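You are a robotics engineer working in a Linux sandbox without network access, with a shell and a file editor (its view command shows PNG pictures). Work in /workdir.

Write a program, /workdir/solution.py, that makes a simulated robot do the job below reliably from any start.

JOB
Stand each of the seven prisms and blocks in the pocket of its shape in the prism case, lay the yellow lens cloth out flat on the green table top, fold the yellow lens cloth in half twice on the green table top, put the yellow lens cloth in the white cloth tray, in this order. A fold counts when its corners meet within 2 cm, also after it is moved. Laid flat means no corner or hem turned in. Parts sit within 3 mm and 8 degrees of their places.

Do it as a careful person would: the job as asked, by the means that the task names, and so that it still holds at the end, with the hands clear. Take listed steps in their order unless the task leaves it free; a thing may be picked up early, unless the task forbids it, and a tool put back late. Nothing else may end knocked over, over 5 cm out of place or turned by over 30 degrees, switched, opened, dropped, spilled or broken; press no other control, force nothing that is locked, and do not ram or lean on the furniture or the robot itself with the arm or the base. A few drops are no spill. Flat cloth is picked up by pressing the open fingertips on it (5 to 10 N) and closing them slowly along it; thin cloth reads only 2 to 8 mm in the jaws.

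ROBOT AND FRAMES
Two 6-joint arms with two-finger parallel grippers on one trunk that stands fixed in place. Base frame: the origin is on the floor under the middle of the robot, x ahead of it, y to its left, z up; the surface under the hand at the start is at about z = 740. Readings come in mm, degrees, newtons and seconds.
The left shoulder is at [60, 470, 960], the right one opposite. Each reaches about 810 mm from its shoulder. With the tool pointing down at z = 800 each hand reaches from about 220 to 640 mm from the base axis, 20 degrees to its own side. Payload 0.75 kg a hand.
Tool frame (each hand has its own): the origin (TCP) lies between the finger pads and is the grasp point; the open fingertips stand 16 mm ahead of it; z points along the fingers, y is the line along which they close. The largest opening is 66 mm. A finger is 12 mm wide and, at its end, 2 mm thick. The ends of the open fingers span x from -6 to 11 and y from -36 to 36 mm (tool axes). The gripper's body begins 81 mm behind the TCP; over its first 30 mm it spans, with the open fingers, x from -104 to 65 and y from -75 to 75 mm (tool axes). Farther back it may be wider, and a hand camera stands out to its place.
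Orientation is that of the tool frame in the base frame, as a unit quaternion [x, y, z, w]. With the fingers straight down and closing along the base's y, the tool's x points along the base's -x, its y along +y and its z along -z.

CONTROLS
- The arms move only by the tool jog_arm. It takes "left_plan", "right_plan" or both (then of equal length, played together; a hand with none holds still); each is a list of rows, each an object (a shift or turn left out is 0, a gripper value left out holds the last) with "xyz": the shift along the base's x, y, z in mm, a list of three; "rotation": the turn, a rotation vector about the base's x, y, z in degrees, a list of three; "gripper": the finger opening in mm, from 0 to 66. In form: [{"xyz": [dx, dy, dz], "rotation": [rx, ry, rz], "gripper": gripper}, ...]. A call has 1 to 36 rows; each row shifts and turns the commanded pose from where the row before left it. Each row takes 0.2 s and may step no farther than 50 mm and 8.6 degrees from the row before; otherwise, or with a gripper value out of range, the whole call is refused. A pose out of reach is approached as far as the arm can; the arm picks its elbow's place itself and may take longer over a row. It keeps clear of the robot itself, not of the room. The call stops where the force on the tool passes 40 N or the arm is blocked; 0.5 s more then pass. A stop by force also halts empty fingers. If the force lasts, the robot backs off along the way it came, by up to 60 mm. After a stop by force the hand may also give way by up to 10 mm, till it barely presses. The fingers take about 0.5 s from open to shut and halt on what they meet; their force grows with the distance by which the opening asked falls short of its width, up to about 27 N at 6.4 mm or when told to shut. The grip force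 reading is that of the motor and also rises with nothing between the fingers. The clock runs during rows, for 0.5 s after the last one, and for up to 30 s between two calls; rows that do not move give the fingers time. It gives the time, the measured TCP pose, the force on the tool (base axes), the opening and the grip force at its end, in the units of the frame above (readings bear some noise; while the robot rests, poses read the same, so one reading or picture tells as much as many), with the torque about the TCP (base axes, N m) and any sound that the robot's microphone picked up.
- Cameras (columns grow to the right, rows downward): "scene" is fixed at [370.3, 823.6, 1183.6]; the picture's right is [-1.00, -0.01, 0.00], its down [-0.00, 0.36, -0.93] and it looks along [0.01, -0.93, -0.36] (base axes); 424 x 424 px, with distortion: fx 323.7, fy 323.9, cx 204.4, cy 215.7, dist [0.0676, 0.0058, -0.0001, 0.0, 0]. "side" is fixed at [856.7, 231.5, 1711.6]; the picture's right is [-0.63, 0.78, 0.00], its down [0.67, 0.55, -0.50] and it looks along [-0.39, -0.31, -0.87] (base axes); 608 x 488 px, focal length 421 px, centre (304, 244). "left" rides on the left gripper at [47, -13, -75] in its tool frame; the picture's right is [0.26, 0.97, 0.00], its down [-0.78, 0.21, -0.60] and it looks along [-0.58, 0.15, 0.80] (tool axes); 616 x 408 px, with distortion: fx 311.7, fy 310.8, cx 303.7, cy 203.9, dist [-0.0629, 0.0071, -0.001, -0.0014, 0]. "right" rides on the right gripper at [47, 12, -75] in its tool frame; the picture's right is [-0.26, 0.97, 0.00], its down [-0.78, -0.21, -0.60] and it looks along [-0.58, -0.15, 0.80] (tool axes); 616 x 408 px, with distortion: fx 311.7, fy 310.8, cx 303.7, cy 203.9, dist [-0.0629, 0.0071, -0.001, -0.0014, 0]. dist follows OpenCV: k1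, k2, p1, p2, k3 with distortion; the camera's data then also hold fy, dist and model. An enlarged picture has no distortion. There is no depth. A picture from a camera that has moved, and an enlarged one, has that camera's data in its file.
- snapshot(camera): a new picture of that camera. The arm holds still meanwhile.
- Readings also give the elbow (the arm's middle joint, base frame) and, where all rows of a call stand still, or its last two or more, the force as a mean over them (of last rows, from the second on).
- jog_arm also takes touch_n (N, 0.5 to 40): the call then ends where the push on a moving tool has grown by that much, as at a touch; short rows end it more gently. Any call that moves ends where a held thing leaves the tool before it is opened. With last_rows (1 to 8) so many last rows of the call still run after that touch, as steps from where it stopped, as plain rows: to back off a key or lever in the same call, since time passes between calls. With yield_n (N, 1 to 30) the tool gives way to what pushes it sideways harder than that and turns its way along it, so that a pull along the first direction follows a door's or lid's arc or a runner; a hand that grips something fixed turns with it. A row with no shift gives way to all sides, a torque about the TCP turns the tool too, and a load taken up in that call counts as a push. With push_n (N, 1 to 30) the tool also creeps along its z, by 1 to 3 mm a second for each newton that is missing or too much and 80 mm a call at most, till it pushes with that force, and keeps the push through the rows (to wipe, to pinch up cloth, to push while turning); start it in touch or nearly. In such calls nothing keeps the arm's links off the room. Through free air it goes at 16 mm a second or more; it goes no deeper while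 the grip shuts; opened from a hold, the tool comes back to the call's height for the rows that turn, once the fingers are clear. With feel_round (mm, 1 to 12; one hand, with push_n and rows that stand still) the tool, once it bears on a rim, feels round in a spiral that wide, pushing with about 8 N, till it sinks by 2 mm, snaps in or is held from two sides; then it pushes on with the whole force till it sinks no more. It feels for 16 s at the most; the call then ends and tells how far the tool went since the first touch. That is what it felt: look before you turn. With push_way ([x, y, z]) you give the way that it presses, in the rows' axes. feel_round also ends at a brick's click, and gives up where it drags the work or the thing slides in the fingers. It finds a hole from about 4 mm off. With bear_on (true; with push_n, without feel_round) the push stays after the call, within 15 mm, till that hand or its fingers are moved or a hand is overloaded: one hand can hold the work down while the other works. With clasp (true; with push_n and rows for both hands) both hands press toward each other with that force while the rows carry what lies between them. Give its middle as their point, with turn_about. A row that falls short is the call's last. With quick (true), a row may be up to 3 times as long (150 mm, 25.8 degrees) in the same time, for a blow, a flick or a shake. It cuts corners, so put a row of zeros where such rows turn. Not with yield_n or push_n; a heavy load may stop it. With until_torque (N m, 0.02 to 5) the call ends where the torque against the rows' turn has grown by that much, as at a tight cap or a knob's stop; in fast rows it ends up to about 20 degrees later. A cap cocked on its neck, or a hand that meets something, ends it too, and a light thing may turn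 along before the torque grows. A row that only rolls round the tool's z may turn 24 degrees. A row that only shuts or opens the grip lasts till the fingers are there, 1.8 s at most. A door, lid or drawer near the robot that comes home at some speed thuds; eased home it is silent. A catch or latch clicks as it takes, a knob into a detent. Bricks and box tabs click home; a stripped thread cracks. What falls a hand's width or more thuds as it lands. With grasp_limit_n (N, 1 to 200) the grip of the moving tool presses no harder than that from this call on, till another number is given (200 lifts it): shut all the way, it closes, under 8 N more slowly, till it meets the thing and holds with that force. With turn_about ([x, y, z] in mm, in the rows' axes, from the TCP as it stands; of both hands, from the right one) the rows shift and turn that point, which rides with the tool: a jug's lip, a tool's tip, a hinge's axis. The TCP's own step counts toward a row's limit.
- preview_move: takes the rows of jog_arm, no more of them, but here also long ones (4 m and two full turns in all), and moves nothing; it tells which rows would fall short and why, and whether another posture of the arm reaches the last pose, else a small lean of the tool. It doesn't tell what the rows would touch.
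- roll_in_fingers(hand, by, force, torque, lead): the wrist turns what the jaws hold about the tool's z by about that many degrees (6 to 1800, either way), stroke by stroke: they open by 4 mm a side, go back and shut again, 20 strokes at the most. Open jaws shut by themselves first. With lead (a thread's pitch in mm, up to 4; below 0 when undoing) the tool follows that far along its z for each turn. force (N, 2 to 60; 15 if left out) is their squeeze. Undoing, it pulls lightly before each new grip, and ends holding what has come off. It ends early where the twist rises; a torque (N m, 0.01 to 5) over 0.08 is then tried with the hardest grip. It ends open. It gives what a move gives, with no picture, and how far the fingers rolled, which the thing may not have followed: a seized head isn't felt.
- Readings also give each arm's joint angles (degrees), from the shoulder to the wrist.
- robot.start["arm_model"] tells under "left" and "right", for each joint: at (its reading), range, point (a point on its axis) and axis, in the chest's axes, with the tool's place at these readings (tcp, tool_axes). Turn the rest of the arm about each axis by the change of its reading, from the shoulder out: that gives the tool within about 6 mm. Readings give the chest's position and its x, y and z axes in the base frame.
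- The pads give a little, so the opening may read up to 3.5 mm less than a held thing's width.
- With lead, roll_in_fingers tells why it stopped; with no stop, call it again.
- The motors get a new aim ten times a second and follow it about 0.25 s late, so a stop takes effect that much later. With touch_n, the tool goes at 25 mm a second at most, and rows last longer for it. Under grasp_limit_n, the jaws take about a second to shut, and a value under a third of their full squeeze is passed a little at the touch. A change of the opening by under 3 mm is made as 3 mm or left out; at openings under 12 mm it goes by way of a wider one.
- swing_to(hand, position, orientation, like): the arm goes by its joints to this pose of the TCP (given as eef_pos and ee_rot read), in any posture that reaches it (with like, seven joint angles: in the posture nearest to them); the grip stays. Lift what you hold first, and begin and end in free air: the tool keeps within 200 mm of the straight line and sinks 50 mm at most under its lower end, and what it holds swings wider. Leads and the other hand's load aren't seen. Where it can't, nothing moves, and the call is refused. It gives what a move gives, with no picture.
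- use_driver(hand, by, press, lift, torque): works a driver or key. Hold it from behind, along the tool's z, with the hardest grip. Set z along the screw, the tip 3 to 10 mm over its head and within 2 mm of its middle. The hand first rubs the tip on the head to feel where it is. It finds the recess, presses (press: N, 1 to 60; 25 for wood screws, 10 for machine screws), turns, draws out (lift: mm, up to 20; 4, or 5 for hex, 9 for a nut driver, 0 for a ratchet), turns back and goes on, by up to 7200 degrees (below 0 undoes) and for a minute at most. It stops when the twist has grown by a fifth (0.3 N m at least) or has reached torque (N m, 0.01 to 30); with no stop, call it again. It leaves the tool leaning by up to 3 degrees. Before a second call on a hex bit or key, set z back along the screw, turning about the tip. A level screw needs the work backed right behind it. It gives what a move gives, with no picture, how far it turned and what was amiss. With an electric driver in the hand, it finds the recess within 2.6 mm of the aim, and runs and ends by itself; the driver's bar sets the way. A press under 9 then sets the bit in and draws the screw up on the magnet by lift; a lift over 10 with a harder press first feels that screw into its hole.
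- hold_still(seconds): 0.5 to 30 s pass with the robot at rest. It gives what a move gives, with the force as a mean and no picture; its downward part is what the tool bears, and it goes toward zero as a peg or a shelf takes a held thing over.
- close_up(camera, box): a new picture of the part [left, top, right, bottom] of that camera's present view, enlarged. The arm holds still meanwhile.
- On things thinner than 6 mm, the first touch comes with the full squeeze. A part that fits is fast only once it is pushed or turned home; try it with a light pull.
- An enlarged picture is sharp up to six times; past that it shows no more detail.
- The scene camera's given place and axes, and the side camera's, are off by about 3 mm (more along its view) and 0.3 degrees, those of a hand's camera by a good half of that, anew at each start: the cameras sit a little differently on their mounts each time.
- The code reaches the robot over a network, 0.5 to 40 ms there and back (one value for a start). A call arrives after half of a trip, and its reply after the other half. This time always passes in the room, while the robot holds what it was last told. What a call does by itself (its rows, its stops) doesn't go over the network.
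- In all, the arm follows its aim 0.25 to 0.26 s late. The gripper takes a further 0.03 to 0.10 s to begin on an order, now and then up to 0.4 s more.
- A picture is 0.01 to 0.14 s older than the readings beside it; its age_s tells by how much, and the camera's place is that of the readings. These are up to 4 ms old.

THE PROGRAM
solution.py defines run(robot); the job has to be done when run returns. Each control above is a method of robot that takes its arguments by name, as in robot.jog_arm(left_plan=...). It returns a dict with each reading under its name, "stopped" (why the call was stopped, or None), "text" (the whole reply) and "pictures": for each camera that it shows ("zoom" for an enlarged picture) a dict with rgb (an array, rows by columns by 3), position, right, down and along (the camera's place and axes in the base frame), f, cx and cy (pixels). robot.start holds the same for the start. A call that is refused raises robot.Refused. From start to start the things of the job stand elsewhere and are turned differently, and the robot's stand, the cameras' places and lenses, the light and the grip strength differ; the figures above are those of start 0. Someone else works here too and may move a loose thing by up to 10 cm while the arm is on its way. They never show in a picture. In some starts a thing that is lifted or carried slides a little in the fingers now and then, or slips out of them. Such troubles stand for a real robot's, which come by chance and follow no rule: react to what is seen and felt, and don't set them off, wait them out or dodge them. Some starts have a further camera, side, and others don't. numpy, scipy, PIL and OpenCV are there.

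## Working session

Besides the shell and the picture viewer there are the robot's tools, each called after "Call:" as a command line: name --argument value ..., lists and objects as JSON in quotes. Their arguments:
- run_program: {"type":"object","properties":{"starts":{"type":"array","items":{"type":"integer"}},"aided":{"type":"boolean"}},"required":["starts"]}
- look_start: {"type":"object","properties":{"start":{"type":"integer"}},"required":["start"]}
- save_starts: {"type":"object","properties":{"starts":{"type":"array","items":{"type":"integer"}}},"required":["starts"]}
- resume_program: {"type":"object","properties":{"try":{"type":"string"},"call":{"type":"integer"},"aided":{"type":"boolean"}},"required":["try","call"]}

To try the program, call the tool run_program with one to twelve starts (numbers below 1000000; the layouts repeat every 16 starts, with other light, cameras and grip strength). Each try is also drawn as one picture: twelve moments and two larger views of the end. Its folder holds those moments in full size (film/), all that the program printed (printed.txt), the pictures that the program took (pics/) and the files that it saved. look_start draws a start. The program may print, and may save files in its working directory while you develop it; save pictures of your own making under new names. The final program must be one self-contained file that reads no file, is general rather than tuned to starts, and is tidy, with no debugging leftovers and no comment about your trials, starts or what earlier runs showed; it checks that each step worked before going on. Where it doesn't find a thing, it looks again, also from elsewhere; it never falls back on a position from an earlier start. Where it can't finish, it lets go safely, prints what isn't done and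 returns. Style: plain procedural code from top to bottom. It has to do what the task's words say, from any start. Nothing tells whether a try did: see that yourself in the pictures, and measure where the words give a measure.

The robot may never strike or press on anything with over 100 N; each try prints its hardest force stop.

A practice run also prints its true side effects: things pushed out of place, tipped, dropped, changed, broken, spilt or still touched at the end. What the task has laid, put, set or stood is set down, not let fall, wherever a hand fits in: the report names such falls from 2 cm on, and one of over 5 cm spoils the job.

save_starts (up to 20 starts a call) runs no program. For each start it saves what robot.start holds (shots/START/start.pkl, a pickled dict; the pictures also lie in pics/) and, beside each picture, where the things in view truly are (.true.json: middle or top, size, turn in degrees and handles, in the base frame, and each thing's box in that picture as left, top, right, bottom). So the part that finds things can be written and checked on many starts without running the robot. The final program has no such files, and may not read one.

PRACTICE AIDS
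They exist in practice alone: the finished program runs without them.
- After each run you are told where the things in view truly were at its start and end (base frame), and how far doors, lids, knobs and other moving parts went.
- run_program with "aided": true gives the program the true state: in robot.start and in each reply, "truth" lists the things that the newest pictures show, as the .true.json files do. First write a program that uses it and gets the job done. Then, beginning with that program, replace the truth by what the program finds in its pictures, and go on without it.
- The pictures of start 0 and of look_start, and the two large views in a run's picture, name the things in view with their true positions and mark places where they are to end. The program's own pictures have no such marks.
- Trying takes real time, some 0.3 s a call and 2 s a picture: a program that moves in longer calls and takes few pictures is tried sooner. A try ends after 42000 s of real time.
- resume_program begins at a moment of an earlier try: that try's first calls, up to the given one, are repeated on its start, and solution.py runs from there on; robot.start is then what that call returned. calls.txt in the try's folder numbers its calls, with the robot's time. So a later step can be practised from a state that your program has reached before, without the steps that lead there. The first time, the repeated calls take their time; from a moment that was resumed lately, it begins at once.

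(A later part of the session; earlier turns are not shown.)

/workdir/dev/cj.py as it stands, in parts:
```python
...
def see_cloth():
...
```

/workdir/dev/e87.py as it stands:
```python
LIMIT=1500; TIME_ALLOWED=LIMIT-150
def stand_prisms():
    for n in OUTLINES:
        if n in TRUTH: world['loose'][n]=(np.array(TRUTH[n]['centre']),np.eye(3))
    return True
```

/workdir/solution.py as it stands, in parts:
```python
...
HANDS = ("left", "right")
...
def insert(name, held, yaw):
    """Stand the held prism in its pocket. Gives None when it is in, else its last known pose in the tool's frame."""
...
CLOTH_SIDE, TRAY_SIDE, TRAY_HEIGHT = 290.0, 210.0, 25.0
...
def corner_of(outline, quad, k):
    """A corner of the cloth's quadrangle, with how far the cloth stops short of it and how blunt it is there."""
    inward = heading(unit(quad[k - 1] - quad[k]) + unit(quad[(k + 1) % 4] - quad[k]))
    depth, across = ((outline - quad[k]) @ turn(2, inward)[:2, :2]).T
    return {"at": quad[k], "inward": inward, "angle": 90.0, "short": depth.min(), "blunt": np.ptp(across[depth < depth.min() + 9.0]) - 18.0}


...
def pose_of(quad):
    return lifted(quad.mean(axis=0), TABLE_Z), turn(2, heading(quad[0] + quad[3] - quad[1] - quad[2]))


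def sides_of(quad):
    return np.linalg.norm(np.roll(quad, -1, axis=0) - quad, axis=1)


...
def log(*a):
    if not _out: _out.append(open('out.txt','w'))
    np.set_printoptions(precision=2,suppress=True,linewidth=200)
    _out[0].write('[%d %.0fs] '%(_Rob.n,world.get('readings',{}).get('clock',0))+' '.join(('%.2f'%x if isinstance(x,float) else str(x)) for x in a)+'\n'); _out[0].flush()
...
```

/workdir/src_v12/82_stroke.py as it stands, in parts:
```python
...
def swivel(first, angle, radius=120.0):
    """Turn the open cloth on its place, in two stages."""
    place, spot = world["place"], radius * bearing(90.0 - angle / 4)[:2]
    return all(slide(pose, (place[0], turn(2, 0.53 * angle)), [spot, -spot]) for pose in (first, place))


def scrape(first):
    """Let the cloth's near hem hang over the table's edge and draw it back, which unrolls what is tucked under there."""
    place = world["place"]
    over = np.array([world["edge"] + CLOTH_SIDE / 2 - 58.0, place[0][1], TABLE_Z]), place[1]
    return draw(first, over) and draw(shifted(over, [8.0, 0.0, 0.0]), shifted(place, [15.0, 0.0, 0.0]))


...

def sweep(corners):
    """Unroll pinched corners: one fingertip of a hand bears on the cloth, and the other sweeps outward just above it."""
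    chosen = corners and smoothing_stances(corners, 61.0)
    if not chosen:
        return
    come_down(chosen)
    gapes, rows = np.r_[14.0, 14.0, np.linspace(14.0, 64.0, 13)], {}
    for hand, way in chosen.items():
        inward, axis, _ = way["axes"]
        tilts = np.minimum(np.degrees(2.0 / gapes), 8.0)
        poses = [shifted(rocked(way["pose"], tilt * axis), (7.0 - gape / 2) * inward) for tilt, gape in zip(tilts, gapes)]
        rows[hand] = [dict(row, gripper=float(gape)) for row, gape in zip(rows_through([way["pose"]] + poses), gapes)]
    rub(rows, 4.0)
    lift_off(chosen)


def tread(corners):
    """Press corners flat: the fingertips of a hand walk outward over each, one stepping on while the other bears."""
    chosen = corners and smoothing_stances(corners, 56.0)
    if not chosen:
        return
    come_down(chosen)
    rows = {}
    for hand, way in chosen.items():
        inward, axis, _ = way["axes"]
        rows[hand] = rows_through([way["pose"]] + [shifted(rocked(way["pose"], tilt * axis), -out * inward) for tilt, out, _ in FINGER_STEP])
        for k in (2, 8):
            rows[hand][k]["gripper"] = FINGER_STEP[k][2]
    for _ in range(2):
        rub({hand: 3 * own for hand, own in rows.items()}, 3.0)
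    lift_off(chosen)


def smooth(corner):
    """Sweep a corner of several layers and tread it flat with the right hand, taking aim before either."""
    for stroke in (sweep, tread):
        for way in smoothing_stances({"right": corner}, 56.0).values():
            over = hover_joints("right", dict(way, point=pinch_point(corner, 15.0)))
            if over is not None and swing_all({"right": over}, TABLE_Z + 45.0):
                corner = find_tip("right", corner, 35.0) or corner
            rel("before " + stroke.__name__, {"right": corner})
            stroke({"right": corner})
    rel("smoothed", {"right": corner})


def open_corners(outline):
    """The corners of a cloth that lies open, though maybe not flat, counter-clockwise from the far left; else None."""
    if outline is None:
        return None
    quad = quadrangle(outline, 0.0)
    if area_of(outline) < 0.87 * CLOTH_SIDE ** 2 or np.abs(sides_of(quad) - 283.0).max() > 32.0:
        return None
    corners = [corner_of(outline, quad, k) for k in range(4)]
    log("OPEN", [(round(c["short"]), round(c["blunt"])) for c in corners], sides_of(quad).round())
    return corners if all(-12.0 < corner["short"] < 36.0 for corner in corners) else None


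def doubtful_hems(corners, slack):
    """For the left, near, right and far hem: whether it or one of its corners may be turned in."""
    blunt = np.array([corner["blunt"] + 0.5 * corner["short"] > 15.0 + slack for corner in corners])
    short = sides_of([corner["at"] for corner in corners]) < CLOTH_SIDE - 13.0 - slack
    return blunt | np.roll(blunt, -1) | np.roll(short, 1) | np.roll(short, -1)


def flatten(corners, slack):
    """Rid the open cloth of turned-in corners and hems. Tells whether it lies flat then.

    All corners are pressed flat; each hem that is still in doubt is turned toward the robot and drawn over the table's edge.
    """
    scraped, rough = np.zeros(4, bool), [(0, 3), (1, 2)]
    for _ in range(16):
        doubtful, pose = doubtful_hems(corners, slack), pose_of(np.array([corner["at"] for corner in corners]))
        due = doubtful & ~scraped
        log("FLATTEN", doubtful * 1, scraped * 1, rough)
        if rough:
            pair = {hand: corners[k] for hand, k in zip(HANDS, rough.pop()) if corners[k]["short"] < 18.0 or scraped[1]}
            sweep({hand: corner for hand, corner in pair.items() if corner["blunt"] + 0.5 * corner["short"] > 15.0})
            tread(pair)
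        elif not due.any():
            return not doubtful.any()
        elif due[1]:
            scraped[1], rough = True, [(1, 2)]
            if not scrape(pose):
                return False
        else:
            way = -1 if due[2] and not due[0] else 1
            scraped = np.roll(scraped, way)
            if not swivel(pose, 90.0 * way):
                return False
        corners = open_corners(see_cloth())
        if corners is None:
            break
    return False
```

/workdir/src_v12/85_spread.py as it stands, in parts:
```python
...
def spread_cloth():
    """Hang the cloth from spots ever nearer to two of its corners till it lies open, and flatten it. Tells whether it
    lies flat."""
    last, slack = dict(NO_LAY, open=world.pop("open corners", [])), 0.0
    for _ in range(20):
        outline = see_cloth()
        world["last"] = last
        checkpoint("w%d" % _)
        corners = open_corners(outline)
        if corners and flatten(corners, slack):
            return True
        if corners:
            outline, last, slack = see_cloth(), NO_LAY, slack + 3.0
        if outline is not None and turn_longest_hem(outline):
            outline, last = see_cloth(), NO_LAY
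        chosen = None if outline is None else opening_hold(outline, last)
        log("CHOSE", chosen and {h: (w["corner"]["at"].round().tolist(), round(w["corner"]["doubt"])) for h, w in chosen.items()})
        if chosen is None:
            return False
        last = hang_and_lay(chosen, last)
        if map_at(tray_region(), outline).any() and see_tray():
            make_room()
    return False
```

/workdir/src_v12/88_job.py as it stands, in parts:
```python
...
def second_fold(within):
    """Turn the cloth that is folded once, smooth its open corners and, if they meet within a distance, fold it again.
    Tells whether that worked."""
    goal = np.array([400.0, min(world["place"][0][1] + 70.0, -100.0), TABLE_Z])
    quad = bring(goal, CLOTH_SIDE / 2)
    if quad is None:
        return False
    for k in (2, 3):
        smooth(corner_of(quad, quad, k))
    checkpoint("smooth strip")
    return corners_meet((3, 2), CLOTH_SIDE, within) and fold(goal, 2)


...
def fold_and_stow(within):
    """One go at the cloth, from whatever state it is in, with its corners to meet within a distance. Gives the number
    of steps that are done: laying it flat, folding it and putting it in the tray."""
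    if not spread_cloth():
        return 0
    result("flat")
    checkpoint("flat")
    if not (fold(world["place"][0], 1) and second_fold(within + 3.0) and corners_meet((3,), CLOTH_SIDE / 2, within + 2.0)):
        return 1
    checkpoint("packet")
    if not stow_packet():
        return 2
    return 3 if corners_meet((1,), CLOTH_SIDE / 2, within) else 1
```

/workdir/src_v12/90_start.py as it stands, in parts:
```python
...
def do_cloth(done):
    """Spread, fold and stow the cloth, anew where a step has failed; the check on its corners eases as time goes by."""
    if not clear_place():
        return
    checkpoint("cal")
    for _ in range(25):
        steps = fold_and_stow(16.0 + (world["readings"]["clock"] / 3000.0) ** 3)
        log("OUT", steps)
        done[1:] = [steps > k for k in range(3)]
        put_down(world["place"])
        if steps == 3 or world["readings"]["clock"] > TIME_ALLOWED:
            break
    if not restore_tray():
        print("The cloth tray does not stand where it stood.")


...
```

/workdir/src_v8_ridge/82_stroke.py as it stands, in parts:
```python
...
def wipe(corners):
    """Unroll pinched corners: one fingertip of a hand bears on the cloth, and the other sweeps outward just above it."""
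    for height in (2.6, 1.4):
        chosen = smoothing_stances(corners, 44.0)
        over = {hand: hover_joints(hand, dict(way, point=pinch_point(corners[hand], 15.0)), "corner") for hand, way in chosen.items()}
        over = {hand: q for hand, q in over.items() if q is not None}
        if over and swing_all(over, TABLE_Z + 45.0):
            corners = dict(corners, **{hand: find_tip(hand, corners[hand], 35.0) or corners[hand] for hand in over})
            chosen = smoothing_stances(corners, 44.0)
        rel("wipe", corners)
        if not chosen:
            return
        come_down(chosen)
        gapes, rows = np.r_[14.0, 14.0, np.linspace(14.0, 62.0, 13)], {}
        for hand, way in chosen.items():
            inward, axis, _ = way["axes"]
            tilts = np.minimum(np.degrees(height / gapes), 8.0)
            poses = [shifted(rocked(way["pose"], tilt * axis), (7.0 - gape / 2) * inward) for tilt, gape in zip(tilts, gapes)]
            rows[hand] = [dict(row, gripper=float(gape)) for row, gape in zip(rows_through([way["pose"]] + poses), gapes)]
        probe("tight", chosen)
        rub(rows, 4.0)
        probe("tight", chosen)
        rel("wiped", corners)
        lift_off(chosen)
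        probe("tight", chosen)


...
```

View /workdir/v/a.png

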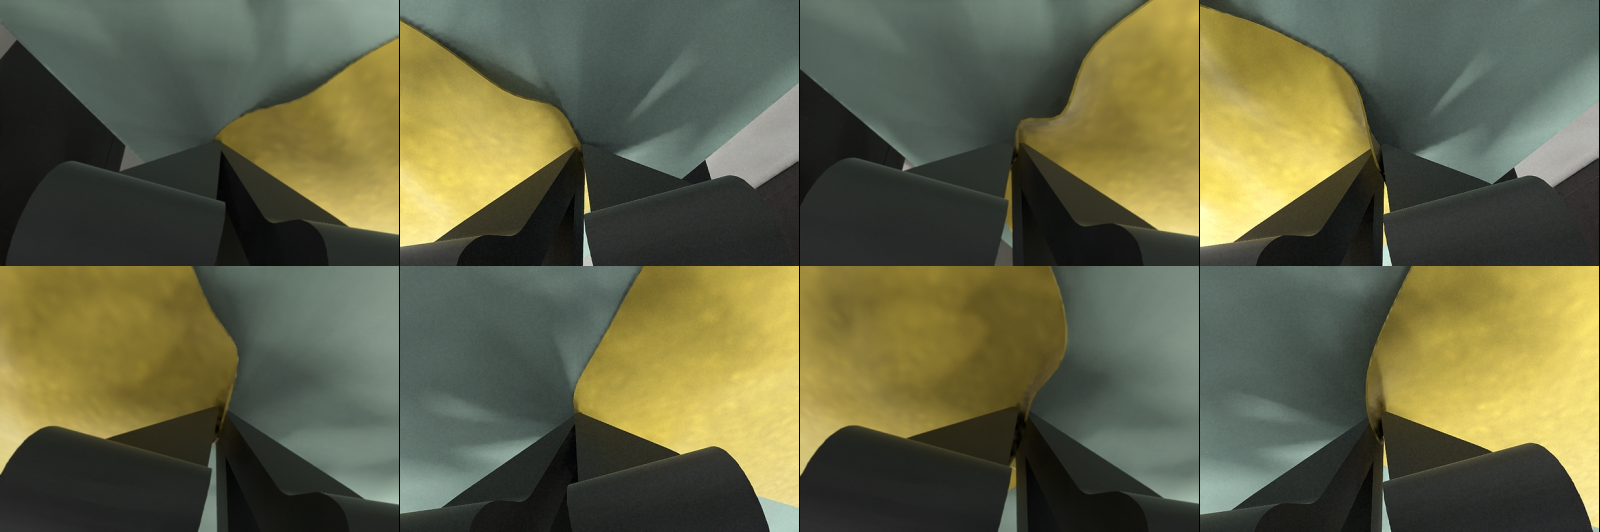

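```bash
cd /workdir && cat > /tmp/e.py <<'E'
import sys; sys.path.insert(0,'dev'); from ed import F
f=F('src/82_stroke.py')
f.rep('''def sweep(corners):
    """Unroll pinched corners: one fingertip of a hand bears on the cloth, and the other sweeps outward just above it."""''','''def sweep(corners, height=2.0):
    """Unroll pinched corners: one fingertip of a hand bears on the cloth, and the other sweeps outward just above it."""''')
f.rep('np.degrees(2.0 / gapes)','np.degrees(height / gapes)')
f.rep('''def tread(corners):''','''def skim(corners):
    """Sweep corners so lightly that their tips stay off the table. A later pinch gets under such a tip; a flat one it
    would crimp."""
    sweep(corners, 8.0)


def tread(corners):''')
f.rep('''def smooth(corner):
    """Sweep a corner of several layers and tread it flat with the right hand, taking aim before either."""
    for stroke in (sweep, tread):''','''def smooth(corner, strokes=(sweep, tread)):
    """Work on a corner of several layers with the right hand, taking aim before each stroke."""
    for stroke in strokes:''')
f.rep('def open_corners(outline):','def open_corners(outline, short=36.0):')
f.rep('corner["short"] < 36.0 for','corner["short"] < short for')
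f.set('doubtful_hems','''def is_blunt(corner, slack=0.0):
    return corner["blunt"] + 0.5 * corner["short"] > 15.0 + slack


def doubtful_hems(corners, slack):
    """For the left, near, right and far hem: whether it or one of its corners may be turned in."""
    blunt = np.array([is_blunt(corner, slack) for corner in corners])
    short = sides_of([corner["at"] for corner in corners]) < CLOTH_SIDE - 13.0 - slack
    return blunt | np.roll(blunt, -1) | np.roll(short, 1) | np.roll(short, -1)


def dress(corners):
    """Unroll corners of the open cloth and press them flat, but for sharp ones by which it was held."""
    spared = {hand: corner for hand, corner in corners.items() if corner["held"] and not is_blunt(corner)}
    skim(spared)
    sweep({hand: corner for hand, corner in corners.items() if is_blunt(corner)})
    tread({hand: corner for hand, corner in corners.items() if hand not in spared})
''')
f.set('flatten','''def flatten(corners, slack):
    """Rid the open cloth of turned-in corners and hems. Tells whether it lies flat then.

    All corners are dressed; each hem that is still in doubt is turned toward the robot and drawn over the table's edge.
    The cloth is left with a corner by which it was held at the far right, where the second fold will pinch it.
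    """
    scraped, held, rough = np.zeros(4, bool), np.array([True, False, False, True]), [(0, 3), (1, 2)]
    for _ in range(16):
        doubtful, pose = doubtful_hems(corners, slack), pose_of(np.array([corner["at"] for corner in corners]))
        due = doubtful & ~scraped
        log("FLATTEN", doubtful * 1, scraped * 1, held * 1, rough)
        if rough:
            dress({hand: dict(corners[k], held=held[k])
                   for hand, k in zip(HANDS, rough.pop()) if corners[k]["short"] < 18.0 or scraped[1]})
        elif not due.any() and (held[3] or doubtful.any()):
            return not doubtful.any()
        elif due[1]:
            scraped[1], rough = True, [(1, 2)]
            if not scrape(pose):
                return False
        else:
            way = 1 if (due[0] and not due[2] if due.any() else held[2]) else -1
            scraped, held = np.roll(scraped, way), np.roll(held, way)
            if not swivel(pose, 90.0 * way):
                return False
        corners = open_corners(see_cloth())
        if corners is None:
            break
    return False
''')
F('src/85_spread.py').rep('corners = open_corners(outline)','corners = open_corners(outline, 25.0)')
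f=F('src/88_job.py')
f.rep('''    for k in (2, 3):
        smooth(corner_of(quad, quad, k))
''','''    smooth(corner_of(quad, quad, 2), [skim])
    smooth(corner_of(quad, quad, 3))
''')
f.rep('within + 2.0','within + 4.0')
F('src/90_start.py').rep('/ 3000.0','/ 3500.0')
E
python3 /tmp/e.py && dev/mk.sh dev/cj.py dev/e86.py dev/e87.py && python3 dev/names.py solution.py; grep -n "def flatten" -B12 src/82_stroke.py | head -20
```

```text
182-    short = sides_of([corner["at"] for corner in corners]) < CLOTH_SIDE - 13.0 - slack
183-    return blunt | np.roll(blunt, -1) | np.roll(short, 1) | np.roll(short, -1)
184-
185-
186-def dress(corners):
187-    """Unroll corners of the open cloth and press them flat, but for sharp ones by which it was held."""
188-    spared = {hand: corner for hand, corner in corners.items() if corner["held"] and not is_blunt(corner)}
189-    skim(spared)
190-    sweep({hand: corner for hand, corner in corners.items() if is_blunt(corner)})
191-    tread({hand: corner for hand, corner in corners.items() if hand not in spared})
192-
193-
194:def flatten(corners, slack):
```

Call:
run_program --starts '[129,130,131,132,133,134,135,136,137,138,139,140]' --aided true

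```text
start 129: the program ran to its end; ended at 1787 s after 902 calls; force stops 1, the hardest at 40 N; side effects: none; picture: runs/117_start129/film.png
truly, at the start (base frame, mm): prism case middle [589.0, 359.0, 749.0], turned -54.0 degrees; triangular prism middle [312.0, 317.0, 761.0], turned -65.0 degrees; half round block middle [307.0, 475.0, 761.0], turned -98.0 degrees; right angle prism middle [387.0, 527.0, 761.0], turned 12.0 degrees; oblong block middle [303.0, 395.0, 761.0], turned -10.0 degrees; round rod lens middle [398.0, 250.0, 755.0], turned 97.0 degrees; splitter cube middle [365.0, 428.0, 761.0], turned -70.0 degrees; trapezoid prism middle [383.0, 337.0, 761.0], turned 130.0 degrees; yellow lens cloth middle [562.0, -253.0, 755.0], its own corners [[566.0, -176.0, 741.0], [595.0, -231.0, 742.0], [619.0, -382.0, 741.0], [512.0, -257.0, 745.0]], 23% lying open; green table top top [635.0, 350.0, 740.0], turned -90.0 degrees; white cloth tray inside top [383.0, -244.0, 743.0], turned -106.0 degrees; black pad middle [335.0, 400.0, 743.0], turned -90.0 degrees; white cloth tray middle [383.0, -244.0, 752.0], turned -106.0 degrees
truly, at the end (base frame, mm): prism case middle [589.0, 359.0, 749.0], turned -54.0 degrees; triangular prism middle [312.0, 317.0, 761.0], turned -65.0 degrees; half round block middle [307.0, 475.0, 761.0], turned -98.0 degrees; right angle prism middle [387.0, 527.0, 761.0], turned 12.0 degrees; oblong block middle [303.0, 395.0, 761.0], turned -10.0 degrees; round rod lens middle [398.0, 250.0, 755.0], turned 97.0 degrees; splitter cube middle [365.0, 428.0, 761.0], turned -70.0 degrees; trapezoid prism middle [383.0, 337.0, 761.0], turned 130.0 degrees; yellow lens cloth middle [400.0, -246.0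, 748.0], its own corners [[364.0, -161.0, 751.0], [352.0, -164.0, 745.0], [368.0, -160.0, 747.0], [364.0, -159.0, 745.0]], 26% lying open; green table top top [635.0, 350.0, 740.0], turned -90.0 degrees; white cloth tray inside top [400.0, -242.0, 743.0], turned -108.0 degrees; black pad middle [335.0, 400.0, 743.0], turned -90.0 degrees; white cloth tray middle [400.0, -242.0, 752.0], turned -108.0 degrees
Not done: folding the cloth twice with its corners meeting
Not done: putting the cloth in the tray

start 130: the program ran to its end; ended at 1615 s after 774 calls; force stops 0; side effects: optics tray was pushed out of place; picture: runs/117_start130/film.png
truly, at the start (base frame, mm): prism case middle [595.0, 148.0, 749.0], turned 59.0 degrees; triangular prism middle [310.0, 96.0, 761.0], turned 166.0 degrees; half round block middle [312.0, 303.0, 761.0], turned 87.0 degrees; right angle prism middle [392.0, 304.0, 761.0], turned 145.0 degrees; oblong block middle [308.0, 196.0, 761.0], turned -10.0 degrees; round rod lens middle [400.0, 104.0, 761.0], turned -106.0 degrees; splitter cube middle [359.0, 234.0, 761.0], turned 96.0 degrees; trapezoid prism middle [388.0, 161.0, 761.0], turned 113.0 degrees; yellow lens cloth middle [555.0, -416.0, 763.0], its own corners [[520.0, -325.0, 741.0], [560.0, -422.0, 740.0], [642.0, -512.0, 741.0], [488.0, -449.0, 762.0]], 21% lying open; green table top top [635.0, 150.0, 740.0], turned -90.0 degrees; white cloth tray inside top [369.0, -392.0, 743.0], turned -79.0 degrees; black pad middle [340.0, 201.0, 743.0], turned -90.0 degrees; white cloth tray middle [369.0, -392.0, 752.0], turned -79.0 degrees
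truly, at the end (base frame, mm): prism case middle [595.0, 148.0, 749.0], turned 59.0 degrees; triangular prism middle [310.0, 96.0, 761.0], turned 166.0 degrees; half round block middle [312.0, 303.0, 761.0], turned 87.0 degrees; right angle prism middle [392.0, 304.0, 761.0], turned 145.0 degrees; oblong block middle [308.0, 196.0, 761.0], turned -10.0 degrees; round rod lens middle [400.0, 104.0, 761.0], turned -106.0 degrees; splitter cube middle [359.0, 234.0, 761.0], turned 96.0 degrees; trapezoid prism middle [388.0, 161.0, 761.0], turned 113.0 degrees; yellow lens cloth middle [393.0, -151.0, 741.0], its own corners [[537.0, -287.0, 751.0], [531.0, -11.0, 755.0], [241.0, -6.0, 744.0], [265.0, -290.0, 741.0]], 98% lying open; green table top top [635.0, 150.0, 740.0], turned -90.0 degrees; white cloth tray inside top [384.0, -576.0, 743.0], turned -79.0 degrees; white cloth tray middle [384.0, -576.0, 752.0], turned -79.0 degrees; black pad middle [340.0, 201.0, 743.0], turned -90.0 degrees
EXC ck']>LIMIT+100 and world.get('phase')=='spread': raise RuntimeError('time')
                                                                              ^^^^^^^^^^^^^^^^^^^^^^^^^^
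RuntimeError: time

start 131: the program ran to its end; ended at 1698 s after 906 calls; force stops 0; side effects: none; picture: runs/117_start131/film.png
truly, at the start (base frame, mm): prism case middle [592.0, 361.0, 749.0], turned 171.0 degrees; triangular prism middle [308.0, 332.0, 761.0], turned -164.0 degrees; half round block middle [306.0, 475.0, 761.0], turned -98.0 degrees; right angle prism middle [383.0, 513.0, 761.0], turned -52.0 degrees; oblong block middle [303.0, 395.0, 761.0], turned -10.0 degrees; round rod lens middle [385.0, 339.0, 761.0], turned 2.0 degrees; splitter cube middle [365.0, 428.0, 761.0], turned -70.0 degrees; trapezoid prism middle [410.0, 398.0, 757.0], turned -96.0 degrees; yellow lens cloth middle [576.0, -270.0, 758.0], its own corners [[520.0, -188.0, 741.0], [578.0, -225.0, 741.0], [643.0, -383.0, 741.0], [527.0, -318.0, 741.0]], 24% lying open; green table top top [635.0, 350.0, 740.0], turned -90.0 degrees; white cloth tray inside top [384.0, -163.0, 743.0], turned -104.0 degrees; black pad middle [335.0, 400.0, 743.0], turned -90.0 degrees; white cloth tray middle [384.0, -163.0, 752.0], turned -104.0 degrees
truly, at the end (base frame, mm): prism case middle [592.0, 361.0, 749.0], turned 171.0 degrees; triangular prism middle [308.0, 332.0, 761.0], turned -164.0 degrees; half round block middle [306.0, 475.0, 761.0], turned -98.0 degrees; right angle prism middle [383.0, 513.0, 761.0], turned -52.0 degrees; oblong block middle [303.0, 395.0, 761.0], turned -10.0 degrees; round rod lens middle [385.0, 339.0, 761.0], turned 2.0 degrees; splitter cube middle [365.0, 428.0, 761.0], turned -70.0 degrees; trapezoid prism middle [410.0, 398.0, 757.0], turned -96.0 degrees; yellow lens cloth middle [544.0, -26.0, 745.0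], its own corners [[570.0, -98.0, 741.0], [580.0, -98.0, 741.0], [560.0, -123.0, 741.0], [581.0, -125.0, 749.0]], 27% lying open; green table top top [635.0, 350.0, 740.0], turned -90.0 degrees; white cloth tray inside top [401.0, -160.0, 743.0], turned -105.0 degrees; black pad middle [335.0, 400.0, 743.0], turned -90.0 degrees; white cloth tray middle [401.0, -160.0, 752.0], turned -105.0 degrees
Not done: folding the cloth twice with its corners meeting
Not done: putting the cloth in the tray

start 132: the program ran to its end; ended at 1564 s after 797 calls; force stops 0; side effects: none; picture: runs/117_start132/film.png
truly, at the start (base frame, mm): prism case middle [584.0, 200.0, 749.0], turned -50.0 degrees; triangular prism middle [313.0, 132.0, 761.0], turned -165.0 degrees; half round block middle [294.0, 276.0, 761.0], turned -88.0 degrees; right angle prism middle [357.0, 328.0, 761.0], turned -38.0 degrees; oblong block middle [303.0, 211.0, 761.0], turned -8.0 degrees; round rod lens middle [381.0, 122.0, 761.0], turned -80.0 degrees; splitter cube middle [359.0, 240.0, 761.0], turned -60.0 degrees; trapezoid prism middle [370.0, 178.0, 761.0], turned -92.0 degrees; yellow lens cloth middle [596.0, -466.0, 757.0], its own corners [[605.0, -364.0, 743.0], [602.0, -464.0, 741.0], [629.0, -601.0, 741.0], [539.0, -517.0, 753.0]], 22% lying open; green table top top [635.0, 150.0, 740.0], turned -90.0 degrees; white cloth tray inside top [385.0, -420.0, 743.0], turned -83.0 degrees; white cloth tray middle [385.0, -420.0, 752.0], turned -83.0 degrees; black pad middle [334.0, 207.0, 743.0], turned -80.0 degrees
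truly, at the end (base frame, mm): prism case middle [584.0, 200.0, 749.0], turned -50.0 degrees; triangular prism middle [313.0, 132.0, 761.0], turned -165.0 degrees; half round block middle [294.0, 276.0, 761.0], turned -88.0 degrees; right angle prism middle [357.0, 328.0, 761.0], turned -38.0 degrees; oblong block middle [303.0, 211.0, 761.0], turned -8.0 degrees; round rod lens middle [381.0, 122.0, 761.0], turned -80.0 degrees; splitter cube middle [359.0, 240.0, 761.0], turned -60.0 degrees; trapezoid prism middle [370.0, 178.0, 761.0], turned -92.0 degrees; yellow lens cloth middle [519.0, -106.0, 744.0], its own corners [[577.0, -174.0, 741.0], [580.0, -172.0, 741.0], [586.0, -165.0, 752.0], [588.0, -160.0, 757.0]], 25% lying open; green table top top [635.0, 150.0, 740.0], turned -90.0 degrees; white cloth tray inside top [384.0, -413.0, 743.0], turned -84.0 degrees; white cloth tray middle [384.0, -413.0, 752.0], turned -84.0 degrees; black pad middle [334.0, 207.0, 743.0], turned -80.0 degrees; blue t-shirt middle [587.0, 722.0, 784.0], its own corners (two of the hem, then the upper outer ends) [[493.0, 714.0, 743.0], [598.0, 741.0, 742.0], [507.0, 593.0, 752.0], [518.0, 782.0, 741.0]], the middle of its top edge [698.0, 690.0, 745.0], 12% lying open
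Not done: folding the cloth twice with its corners meeting
Not done: putting the cloth in the tray

start 133: the program ran to its end; ended at 1627 s after 795 calls; force stops 0; side effects: optics tray was pushed out of place; picture: runs/117_start133/film.png
truly, at the start (base frame, mm): prism case middle [574.0, 342.0, 749.0], turned 96.0 degrees; triangular prism middle [302.0, 299.0, 761.0], turned -59.0 degrees; half round block middle [306.0, 475.0, 761.0], turned -98.0 degrees; right angle prism middle [348.0, 544.0, 758.0], turned 105.0 degrees; oblong block middle [300.0, 366.0, 761.0], turned -161.0 degrees; round rod lens middle [375.0, 251.0, 753.0], turned -180.0 degrees; splitter cube middle [413.0, 430.0, 758.0], turned -81.0 degrees; trapezoid prism middle [366.0, 344.0, 761.0], turned -5.0 degrees; yellow lens cloth middle [595.0, -211.0, 760.0], its own corners [[570.0, -127.0, 741.0], [598.0, -207.0, 740.0], [661.0, -331.0, 741.0], [571.0, -242.0, 765.0]], 19% lying open; green table top top [635.0, 350.0, 740.0], turned -90.0 degrees; white cloth tray inside top [394.0, -195.0, 743.0], turned -98.0 degrees; black pad middle [335.0, 400.0, 743.0], turned -90.0 degrees; white cloth tray middle [394.0, -195.0, 752.0], turned -98.0 degrees
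truly, at the end (base frame, mm): prism case middle [574.0, 342.0, 749.0], turned 96.0 degrees; triangular prism middle [302.0, 299.0, 761.0], turned -59.0 degrees; half round block middle [306.0, 475.0, 761.0], turned -98.0 degrees; right angle prism middle [348.0, 544.0, 758.0], turned 105.0 degrees; oblong block middle [300.0, 366.0, 761.0], turned -161.0 degrees; round rod lens middle [375.0, 251.0, 753.0], turned -180.0 degrees; splitter cube middle [413.0, 430.0, 758.0], turned -81.0 degrees; trapezoid prism middle [366.0, 344.0, 761.0], turned -5.0 degrees; yellow lens cloth middle [438.0, -10.0, 742.0], its own corners [[291.0, 136.0, 748.0], [302.0, -152.0, 753.0], [584.0, -152.0, 745.0], [580.0, 129.0, 741.0]], 98% lying open; green table top top [635.0, 350.0, 740.0], turned -90.0 degrees; white cloth tray inside top [383.0, -435.0, 743.0], turned -99.0 degrees; white cloth tray middle [383.0, -435.0, 752.0], turned -99.0 degrees; black pad middle [335.0, 400.0, 743.0], turned -90.0 degrees
EXC ck']>LIMIT+100 and world.get('phase')=='spread': raise RuntimeError('time')
                                                                              ^^^^^^^^^^^^^^^^^^^^^^^^^^
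RuntimeError: time

start 134: the program ran to its end; ended at 1492 s after 760 calls; force stops 2, the hardest at 55 N; side effects: none; picture: runs/117_start134/film.png
truly, at the start (base frame, mm): prism case middle [564.0, 422.0, 749.0], turned 102.0 degrees; triangular prism middle [302.0, 303.0, 761.0], turned -25.0 degrees; half round block middle [307.0, 475.0, 761.0], turned -98.0 degrees; right angle prism middle [384.0, 506.0, 761.0], turned -7.0 degrees; oblong block middle [303.0, 395.0, 761.0], turned -10.0 degrees; round rod lens middle [394.0, 250.0, 755.0], turned 120.0 degrees; splitter cube middle [365.0, 428.0, 761.0], turned -70.0 degrees; trapezoid prism middle [387.0, 361.0, 761.0], turned -44.0 degrees; yellow lens cloth middle [612.0, -292.0, 757.0], its own corners [[560.0, -193.0, 741.0], [636.0, -259.0, 741.0], [694.0, -429.0, 741.0], [573.0, -268.0, 763.0]], 22% lying open; green table top top [635.0, 350.0, 740.0], turned -90.0 degrees; white cloth tray inside top [380.0, -208.0, 743.0], turned -76.0 degrees; white cloth tray middle [380.0, -208.0, 752.0], turned -76.0 degrees; black pad middle [335.0, 400.0, 743.0], turned -90.0 degrees
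truly, at the end (base frame, mm): prism case middle [564.0, 422.0, 749.0], turned 102.0 degrees; triangular prism middle [302.0, 303.0, 761.0], turned -25.0 degrees; half round block middle [307.0, 475.0, 761.0], turned -98.0 degrees; right angle prism middle [384.0, 506.0, 761.0], turned -7.0 degrees; oblong block middle [303.0, 395.0, 761.0], turned -10.0 degrees; round rod lens middle [394.0, 250.0, 755.0], turned 120.0 degrees; splitter cube middle [365.0, 428.0, 761.0], turned -70.0 degrees; trapezoid prism middle [387.0, 361.0, 761.0], turned -44.0 degrees; yellow lens cloth middle [384.0, -207.0, 748.0], its own corners [[310.0, -161.0, 762.0], [301.0, -160.0, 745.0], [303.0, -162.0, 747.0], [306.0, -160.0, 756.0]], 26% lying open; green table top top [635.0, 350.0, 740.0], turned -90.0 degrees; white cloth tray inside top [373.0, -203.0, 743.0], turned -75.0 degrees; black pad middle [335.0, 400.0, 743.0], turned -90.0 degrees; white cloth tray middle [373.0, -203.0, 752.0], turned -75.0 degrees
Not done: folding the cloth twice with its corners meeting
Not done: putting the cloth in the tray

start 135: the program ran to its end; ended at 1607 s after 809 calls; force stops 0; side effects: optics tray was pushed out of place; picture: runs/117_start135/film.png
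truly, at the start (base frame, mm): prism case middle [563.0, 272.0, 749.0], turned 98.0 degrees; triangular prism middle [318.0, 314.0, 761.0], turned -59.0 degrees; half round block middle [296.0, 470.0, 761.0], turned -92.0 degrees; right angle prism middle [358.0, 486.0, 761.0], turned -74.0 degrees; oblong block middle [300.0, 374.0, 761.0], turned -44.0 degrees; round rod lens middle [383.0, 281.0, 761.0], turned 101.0 degrees; splitter cube middle [359.0, 429.0, 761.0], turned -64.0 degrees; trapezoid prism middle [365.0, 367.0, 761.0], turned -96.0 degrees; yellow lens cloth middle [585.0, -218.0, 763.0], its own corners [[542.0, -127.0, 741.0], [592.0, -215.0, 740.0], [654.0, -334.0, 741.0], [535.0, -246.0, 741.0]], 20% lying open; green table top top [635.0, 350.0, 740.0], turned -90.0 degrees; white cloth tray inside top [376.0, -202.0, 743.0], turned -100.0 degrees; white cloth tray middle [376.0, -202.0, 752.0], turned -100.0 degrees; black pad middle [332.0, 398.0, 743.0], turned -84.0 degrees
truly, at the end (base frame, mm): prism case middle [563.0, 272.0, 749.0], turned 98.0 degrees; triangular prism middle [318.0, 314.0, 761.0], turned -59.0 degrees; half round block middle [296.0, 470.0, 761.0], turned -92.0 degrees; right angle prism middle [358.0, 486.0, 761.0], turned -74.0 degrees; oblong block middle [300.0, 374.0, 761.0], turned -44.0 degrees; round rod lens middle [383.0, 281.0, 761.0], turned 101.0 degrees; splitter cube middle [359.0, 429.0, 761.0], turned -64.0 degrees; trapezoid prism middle [365.0, 367.0, 761.0], turned -96.0 degrees; yellow lens cloth middle [425.0, -70.0, 741.0], its own corners [[561.0, -219.0, 741.0], [565.0, 64.0, 742.0], [283.0, 78.0, 749.0], [278.0, -207.0, 741.0]], 100% lying open; green table top top [635.0, 350.0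, 740.0], turned -90.0 degrees; white cloth tray inside top [358.0, -502.0, 743.0], turned -100.0 degrees; white cloth tray middle [358.0, -502.0, 752.0], turned -100.0 degrees; black pad middle [332.0, 398.0, 743.0], turned -84.0 degrees
EXC ck']>LIMIT+100 and world.get('phase')=='spread': raise RuntimeError('time')
                                                                              ^^^^^^^^^^^^^^^^^^^^^^^^^^
RuntimeError: time

start 136: the program ran to its end; ended at 1808 s after 909 calls; force stops 3, the hardest at 62 N; side effects: none; picture: runs/117_start136/film.png
truly, at the start (base frame, mm): prism case middle [551.0, 356.0, 749.0], turned 96.0 degrees; triangular prism middle [317.0, 320.0, 761.0], turned -65.0 degrees; half round block middle [310.0, 477.0, 761.0], turned -98.0 degrees; right angle prism middle [404.0, 532.0, 760.0], turned 130.0 degrees; oblong block middle [307.0, 397.0, 761.0], turned -10.0 degrees; round rod lens middle [372.0, 311.0, 761.0], turned -90.0 degrees; splitter cube middle [373.0, 450.0, 761.0], turned 51.0 degrees; trapezoid prism middle [385.0, 394.0, 761.0], turned -141.0 degrees; yellow lens cloth middle [596.0, -279.0, 757.0], its own corners [[603.0, -200.0, 741.0], [620.0, -272.0, 741.0], [589.0, -413.0, 742.0], [564.0, -297.0, 766.0]], 19% lying open; green table top top [635.0, 350.0, 740.0], turned -90.0 degrees; white cloth tray inside top [393.0, -221.0, 743.0], turned -102.0 degrees; black pad middle [339.0, 403.0, 743.0], turned -90.0 degrees; white cloth tray middle [393.0, -221.0, 752.0], turned -102.0 degrees
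truly, at the end (base frame, mm): prism case middle [551.0, 356.0, 749.0], turned 96.0 degrees; triangular prism middle [317.0, 320.0, 761.0], turned -65.0 degrees; half round block middle [310.0, 477.0, 761.0], turned -98.0 degrees; right angle prism middle [404.0, 532.0, 760.0], turned 130.0 degrees; oblong block middle [307.0, 397.0, 761.0], turned -10.0 degrees; round rod lens middle [372.0, 311.0, 761.0], turned -90.0 degrees; splitter cube middle [373.0, 450.0, 761.0], turned 51.0 degrees; trapezoid prism middle [385.0, 394.0, 761.0], turned -141.0 degrees; yellow lens cloth middle [520.0, -66.0, 744.0], its own corners [[567.0, -143.0, 753.0], [570.0, -141.0, 744.0], [574.0, -133.0, 744.0], [568.0, -134.0, 743.0]], 24% lying open; green table top top [635.0, 350.0, 740.0], turned -90.0 degrees; white cloth tray inside top [408.0, -219.0, 743.0], turned -103.0 degrees; black pad middle [339.0, 403.0, 743.0], turned -90.0 degrees; white cloth tray middle [408.0, -219.0, 752.0], turned -103.0 degrees
Not done: folding the cloth twice with its corners meeting
Not done: putting the cloth in the tray

start 137: the program ran to its end; ended at 1616 s after 809 calls; force stops 0; side effects: optics tray was pushed out of place; picture: runs/117_start137/film.png
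truly, at the start (base frame, mm): prism case middle [569.0, 392.0, 749.0], turned -59.0 degrees; triangular prism middle [315.0, 281.0, 761.0], turned 114.0 degrees; half round block middle [309.0, 476.0, 761.0], turned -99.0 degrees; right angle prism middle [373.0, 485.0, 761.0], turned -81.0 degrees; oblong block middle [304.0, 396.0, 761.0], turned -11.0 degrees; round rod lens middle [386.0, 278.0, 761.0], turned 14.0 degrees; splitter cube middle [367.0, 428.0, 761.0], turned -71.0 degrees; trapezoid prism middle [366.0, 366.0, 761.0], turned -103.0 degrees; yellow lens cloth middle [656.0, -263.0, 757.0], its own corners [[602.0, -205.0, 741.0], [672.0, -231.0, 741.0], [726.0, -388.0, 741.0], [670.0, -214.0, 746.0]], 20% lying open; green table top top [635.0, 350.0, 740.0], turned -90.0 degrees; white cloth tray inside top [387.0, -147.0, 743.0], turned -72.0 degrees; black pad middle [337.0, 400.0, 743.0], turned -91.0 degrees; white cloth tray middle [387.0, -147.0, 752.0], turned -72.0 degrees
truly, at the end (base frame, mm): prism case middle [569.0, 392.0, 749.0], turned -59.0 degrees; triangular prism middle [315.0, 281.0, 761.0], turned 114.0 degrees; half round block middle [309.0, 476.0, 761.0], turned -99.0 degrees; right angle prism middle [373.0, 485.0, 761.0], turned -81.0 degrees; oblong block middle [304.0, 396.0, 761.0], turned -11.0 degrees; round rod lens middle [386.0, 278.0, 761.0], turned 14.0 degrees; splitter cube middle [367.0, 428.0, 761.0], turned -71.0 degrees; trapezoid prism middle [366.0, 366.0, 761.0], turned -103.0 degrees; yellow lens cloth middle [428.0, -2.0, 741.0], its own corners [[573.0, -144.0, 751.0], [296.0, -143.0, 743.0], [278.0, 145.0, 743.0], [569.0, 142.0, 745.0]], 98% lying open; green table top top [635.0, 350.0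, 740.0], turned -90.0 degrees; white cloth tray inside top [432.0, -440.0, 743.0], turned -66.0 degrees; black pad middle [337.0, 400.0, 743.0], turned -91.0 degrees; white cloth tray middle [432.0, -440.0, 752.0], turned -66.0 degrees
EXC ck']>LIMIT+100 and world.get('phase')=='spread': raise RuntimeError('time')
                                                                              ^^^^^^^^^^^^^^^^^^^^^^^^^^
RuntimeError: time

start 138: the program ran to its end; ended at 1530 s after 757 calls; force stops 0; side effects: none; picture: runs/117_start138/film.png
truly, at the start (base frame, mm): prism case middle [564.0, 441.0, 749.0], turned -11.0 degrees; triangular prism middle [309.0, 318.0, 761.0], turned -66.0 degrees; half round block middle [307.0, 475.0, 761.0], turned -99.0 degrees; right angle prism middle [371.0, 484.0, 761.0], turned -81.0 degrees; oblong block middle [302.0, 396.0, 761.0], turned -11.0 degrees; round rod lens middle [354.0, 380.0, 761.0], turned -103.0 degrees; splitter cube middle [364.0, 427.0, 761.0], turned -71.0 degrees; trapezoid prism middle [489.0, 299.0, 755.0], turned -176.0 degrees; yellow lens cloth middle [583.0, -275.0, 758.0], its own corners [[530.0, -202.0, 741.0], [605.0, -255.0, 740.0], [648.0, -397.0, 741.0], [555.0, -252.0, 778.0]], 20% lying open; green table top top [635.0, 350.0, 740.0], turned -90.0 degrees; white cloth tray inside top [370.0, -211.0, 743.0], turned -83.0 degrees; white cloth tray middle [370.0, -211.0, 752.0], turned -83.0 degrees; black pad middle [334.0, 400.0, 743.0], turned -91.0 degrees
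truly, at the end (base frame, mm): prism case middle [564.0, 441.0, 749.0], turned -11.0 degrees; triangular prism middle [309.0, 318.0, 761.0], turned -66.0 degrees; half round block middle [307.0, 475.0, 761.0], turned -99.0 degrees; right angle prism middle [371.0, 484.0, 761.0], turned -81.0 degrees; oblong block middle [302.0, 396.0, 761.0], turned -11.0 degrees; round rod lens middle [354.0, 380.0, 761.0], turned -103.0 degrees; splitter cube middle [364.0, 427.0, 761.0], turned -71.0 degrees; trapezoid prism middle [489.0, 299.0, 755.0], turned -176.0 degrees; yellow lens cloth middle [418.0, -48.0, 744.0], its own corners [[543.0, -136.0, 741.0], [273.0, -104.0, 747.0], [276.0, -110.0, 746.0], [546.0, -129.0, 746.0]], 46% lying open; green table top top [635.0, 350.0, 740.0], turned -90.0 degrees; white cloth tray inside top [371.0, -205.0, 743.0], turned -84.0 degrees; black pad middle [334.0, 400.0, 743.0], turned -91.0 degrees; white cloth tray middle [371.0, -205.0, 752.0], turned -84.0 degrees
Not done: folding the cloth twice with its corners meeting
Not done: putting the cloth in the tray

start 139: the program ran to its end; ended at 1421 s after 720 calls; force stops 0; side effects: none; picture: runs/117_start139/film.png
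truly, at the start (base frame, mm): prism case middle [568.0, 323.0, 749.0], turned -115.0 degrees; triangular prism middle [319.0, 260.0, 757.0], turned 97.0 degrees; half round block middle [307.0, 475.0, 761.0], turned -98.0 degrees; right angle prism middle [367.0, 510.0, 761.0], turned 63.0 degrees; oblong block middle [303.0, 395.0, 761.0], turned -10.0 degrees; round rod lens middle [379.0, 250.0, 753.0], turned 177.0 degrees; splitter cube middle [365.0, 428.0, 761.0], turned -70.0 degrees; trapezoid prism middle [415.0, 336.0, 755.0], turned 85.0 degrees; yellow lens cloth middle [562.0, -284.0, 757.0], its own corners [[526.0, -193.0, 741.0], [595.0, -265.0, 741.0], [653.0, -408.0, 741.0], [544.0, -254.0, 787.0]], 21% lying open; green table top top [635.0, 350.0, 740.0], turned -90.0 degrees; white cloth tray inside top [387.0, -244.0, 743.0], turned -76.0 degrees; black pad middle [335.0, 400.0, 743.0], turned -90.0 degrees; white cloth tray middle [387.0, -244.0, 752.0], turned -76.0 degrees
truly, at the end (base frame, mm): prism case middle [568.0, 323.0, 749.0], turned -115.0 degrees; triangular prism middle [319.0, 260.0, 757.0], turned 97.0 degrees; half round block middle [307.0, 475.0, 761.0], turned -98.0 degrees; right angle prism middle [367.0, 510.0, 761.0], turned 63.0 degrees; oblong block middle [303.0, 395.0, 761.0], turned -10.0 degrees; round rod lens middle [379.0, 250.0, 753.0], turned 177.0 degrees; splitter cube middle [365.0, 428.0, 761.0], turned -70.0 degrees; trapezoid prism middle [415.0, 336.0, 755.0], turned 85.0 degrees; yellow lens cloth middle [399.0, -248.0, 748.0], its own corners [[323.0, -191.0, 747.0], [325.0, -189.0, 749.0], [324.0, -193.0, 746.0], [321.0, -196.0, 746.0]], 26% lying open; green table top top [635.0, 350.0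, 740.0], turned -90.0 degrees; white cloth tray inside top [380.0, -236.0, 743.0], turned -76.0 degrees; black pad middle [335.0, 400.0, 743.0], turned -90.0 degrees; white cloth tray middle [380.0, -236.0, 752.0], turned -76.0 degrees

start 140: the program ran to its end; ended at 1523 s after 760 calls; force stops 0; side effects: none; picture: runs/117_start140/film.png
truly, at the start (base frame, mm): prism case middle [587.0, 369.0, 749.0], turned -179.0 degrees; triangular prism middle [310.0, 313.0, 761.0], turned -63.0 degrees; half round block middle [300.0, 470.0, 761.0], turned -96.0 degrees; right angle prism middle [359.0, 538.0, 758.0], turned 113.0 degrees; oblong block middle [295.0, 407.0, 761.0], turned -81.0 degrees; round rod lens middle [365.0, 305.0, 761.0], turned -88.0 degrees; splitter cube middle [360.0, 425.0, 761.0], turned -68.0 degrees; trapezoid prism middle [361.0, 363.0, 761.0], turned -100.0 degrees; yellow lens cloth middle [609.0, -305.0, 758.0], its own corners [[552.0, -225.0, 741.0], [629.0, -269.0, 741.0], [699.0, -425.0, 741.0], [553.0, -307.0, 763.0]], 22% lying open; green table top top [635.0, 350.0, 740.0], turned -90.0 degrees; white cloth tray inside top [359.0, -247.0, 743.0], turned -84.0 degrees; black pad middle [331.0, 396.0, 743.0], turned -88.0 degrees; white cloth tray middle [359.0, -247.0, 752.0], turned -84.0 degrees
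truly, at the end (base frame, mm): prism case middle [587.0, 369.0, 749.0], turned -179.0 degrees; triangular prism middle [310.0, 313.0, 761.0], turned -63.0 degrees; half round block middle [300.0, 470.0, 761.0], turned -96.0 degrees; right angle prism middle [359.0, 538.0, 758.0], turned 113.0 degrees; oblong block middle [295.0, 407.0, 761.0], turned -81.0 degrees; round rod lens middle [365.0, 305.0, 761.0], turned -88.0 degrees; splitter cube middle [360.0, 425.0, 761.0], turned -68.0 degrees; trapezoid prism middle [361.0, 363.0, 761.0], turned -100.0 degrees; yellow lens cloth middle [395.0, -72.0, 743.0], its own corners [[255.0, -81.0, 751.0], [253.0, -138.0, 741.0], [531.0, -142.0, 747.0], [522.0, -93.0, 763.0]], 44% lying open; green table top top [635.0, 350.0, 740.0], turned -90.0 degrees; white cloth tray inside top [361.0, -240.0, 743.0], turned -85.0 degrees; black pad middle [331.0, 396.0, 743.0], turned -88.0 degrees; white cloth tray middle [361.0, -240.0, 752.0], turned -85.0 degrees
Not done: folding the cloth twice with its corners meeting
Not done: putting the cloth in the tray
```

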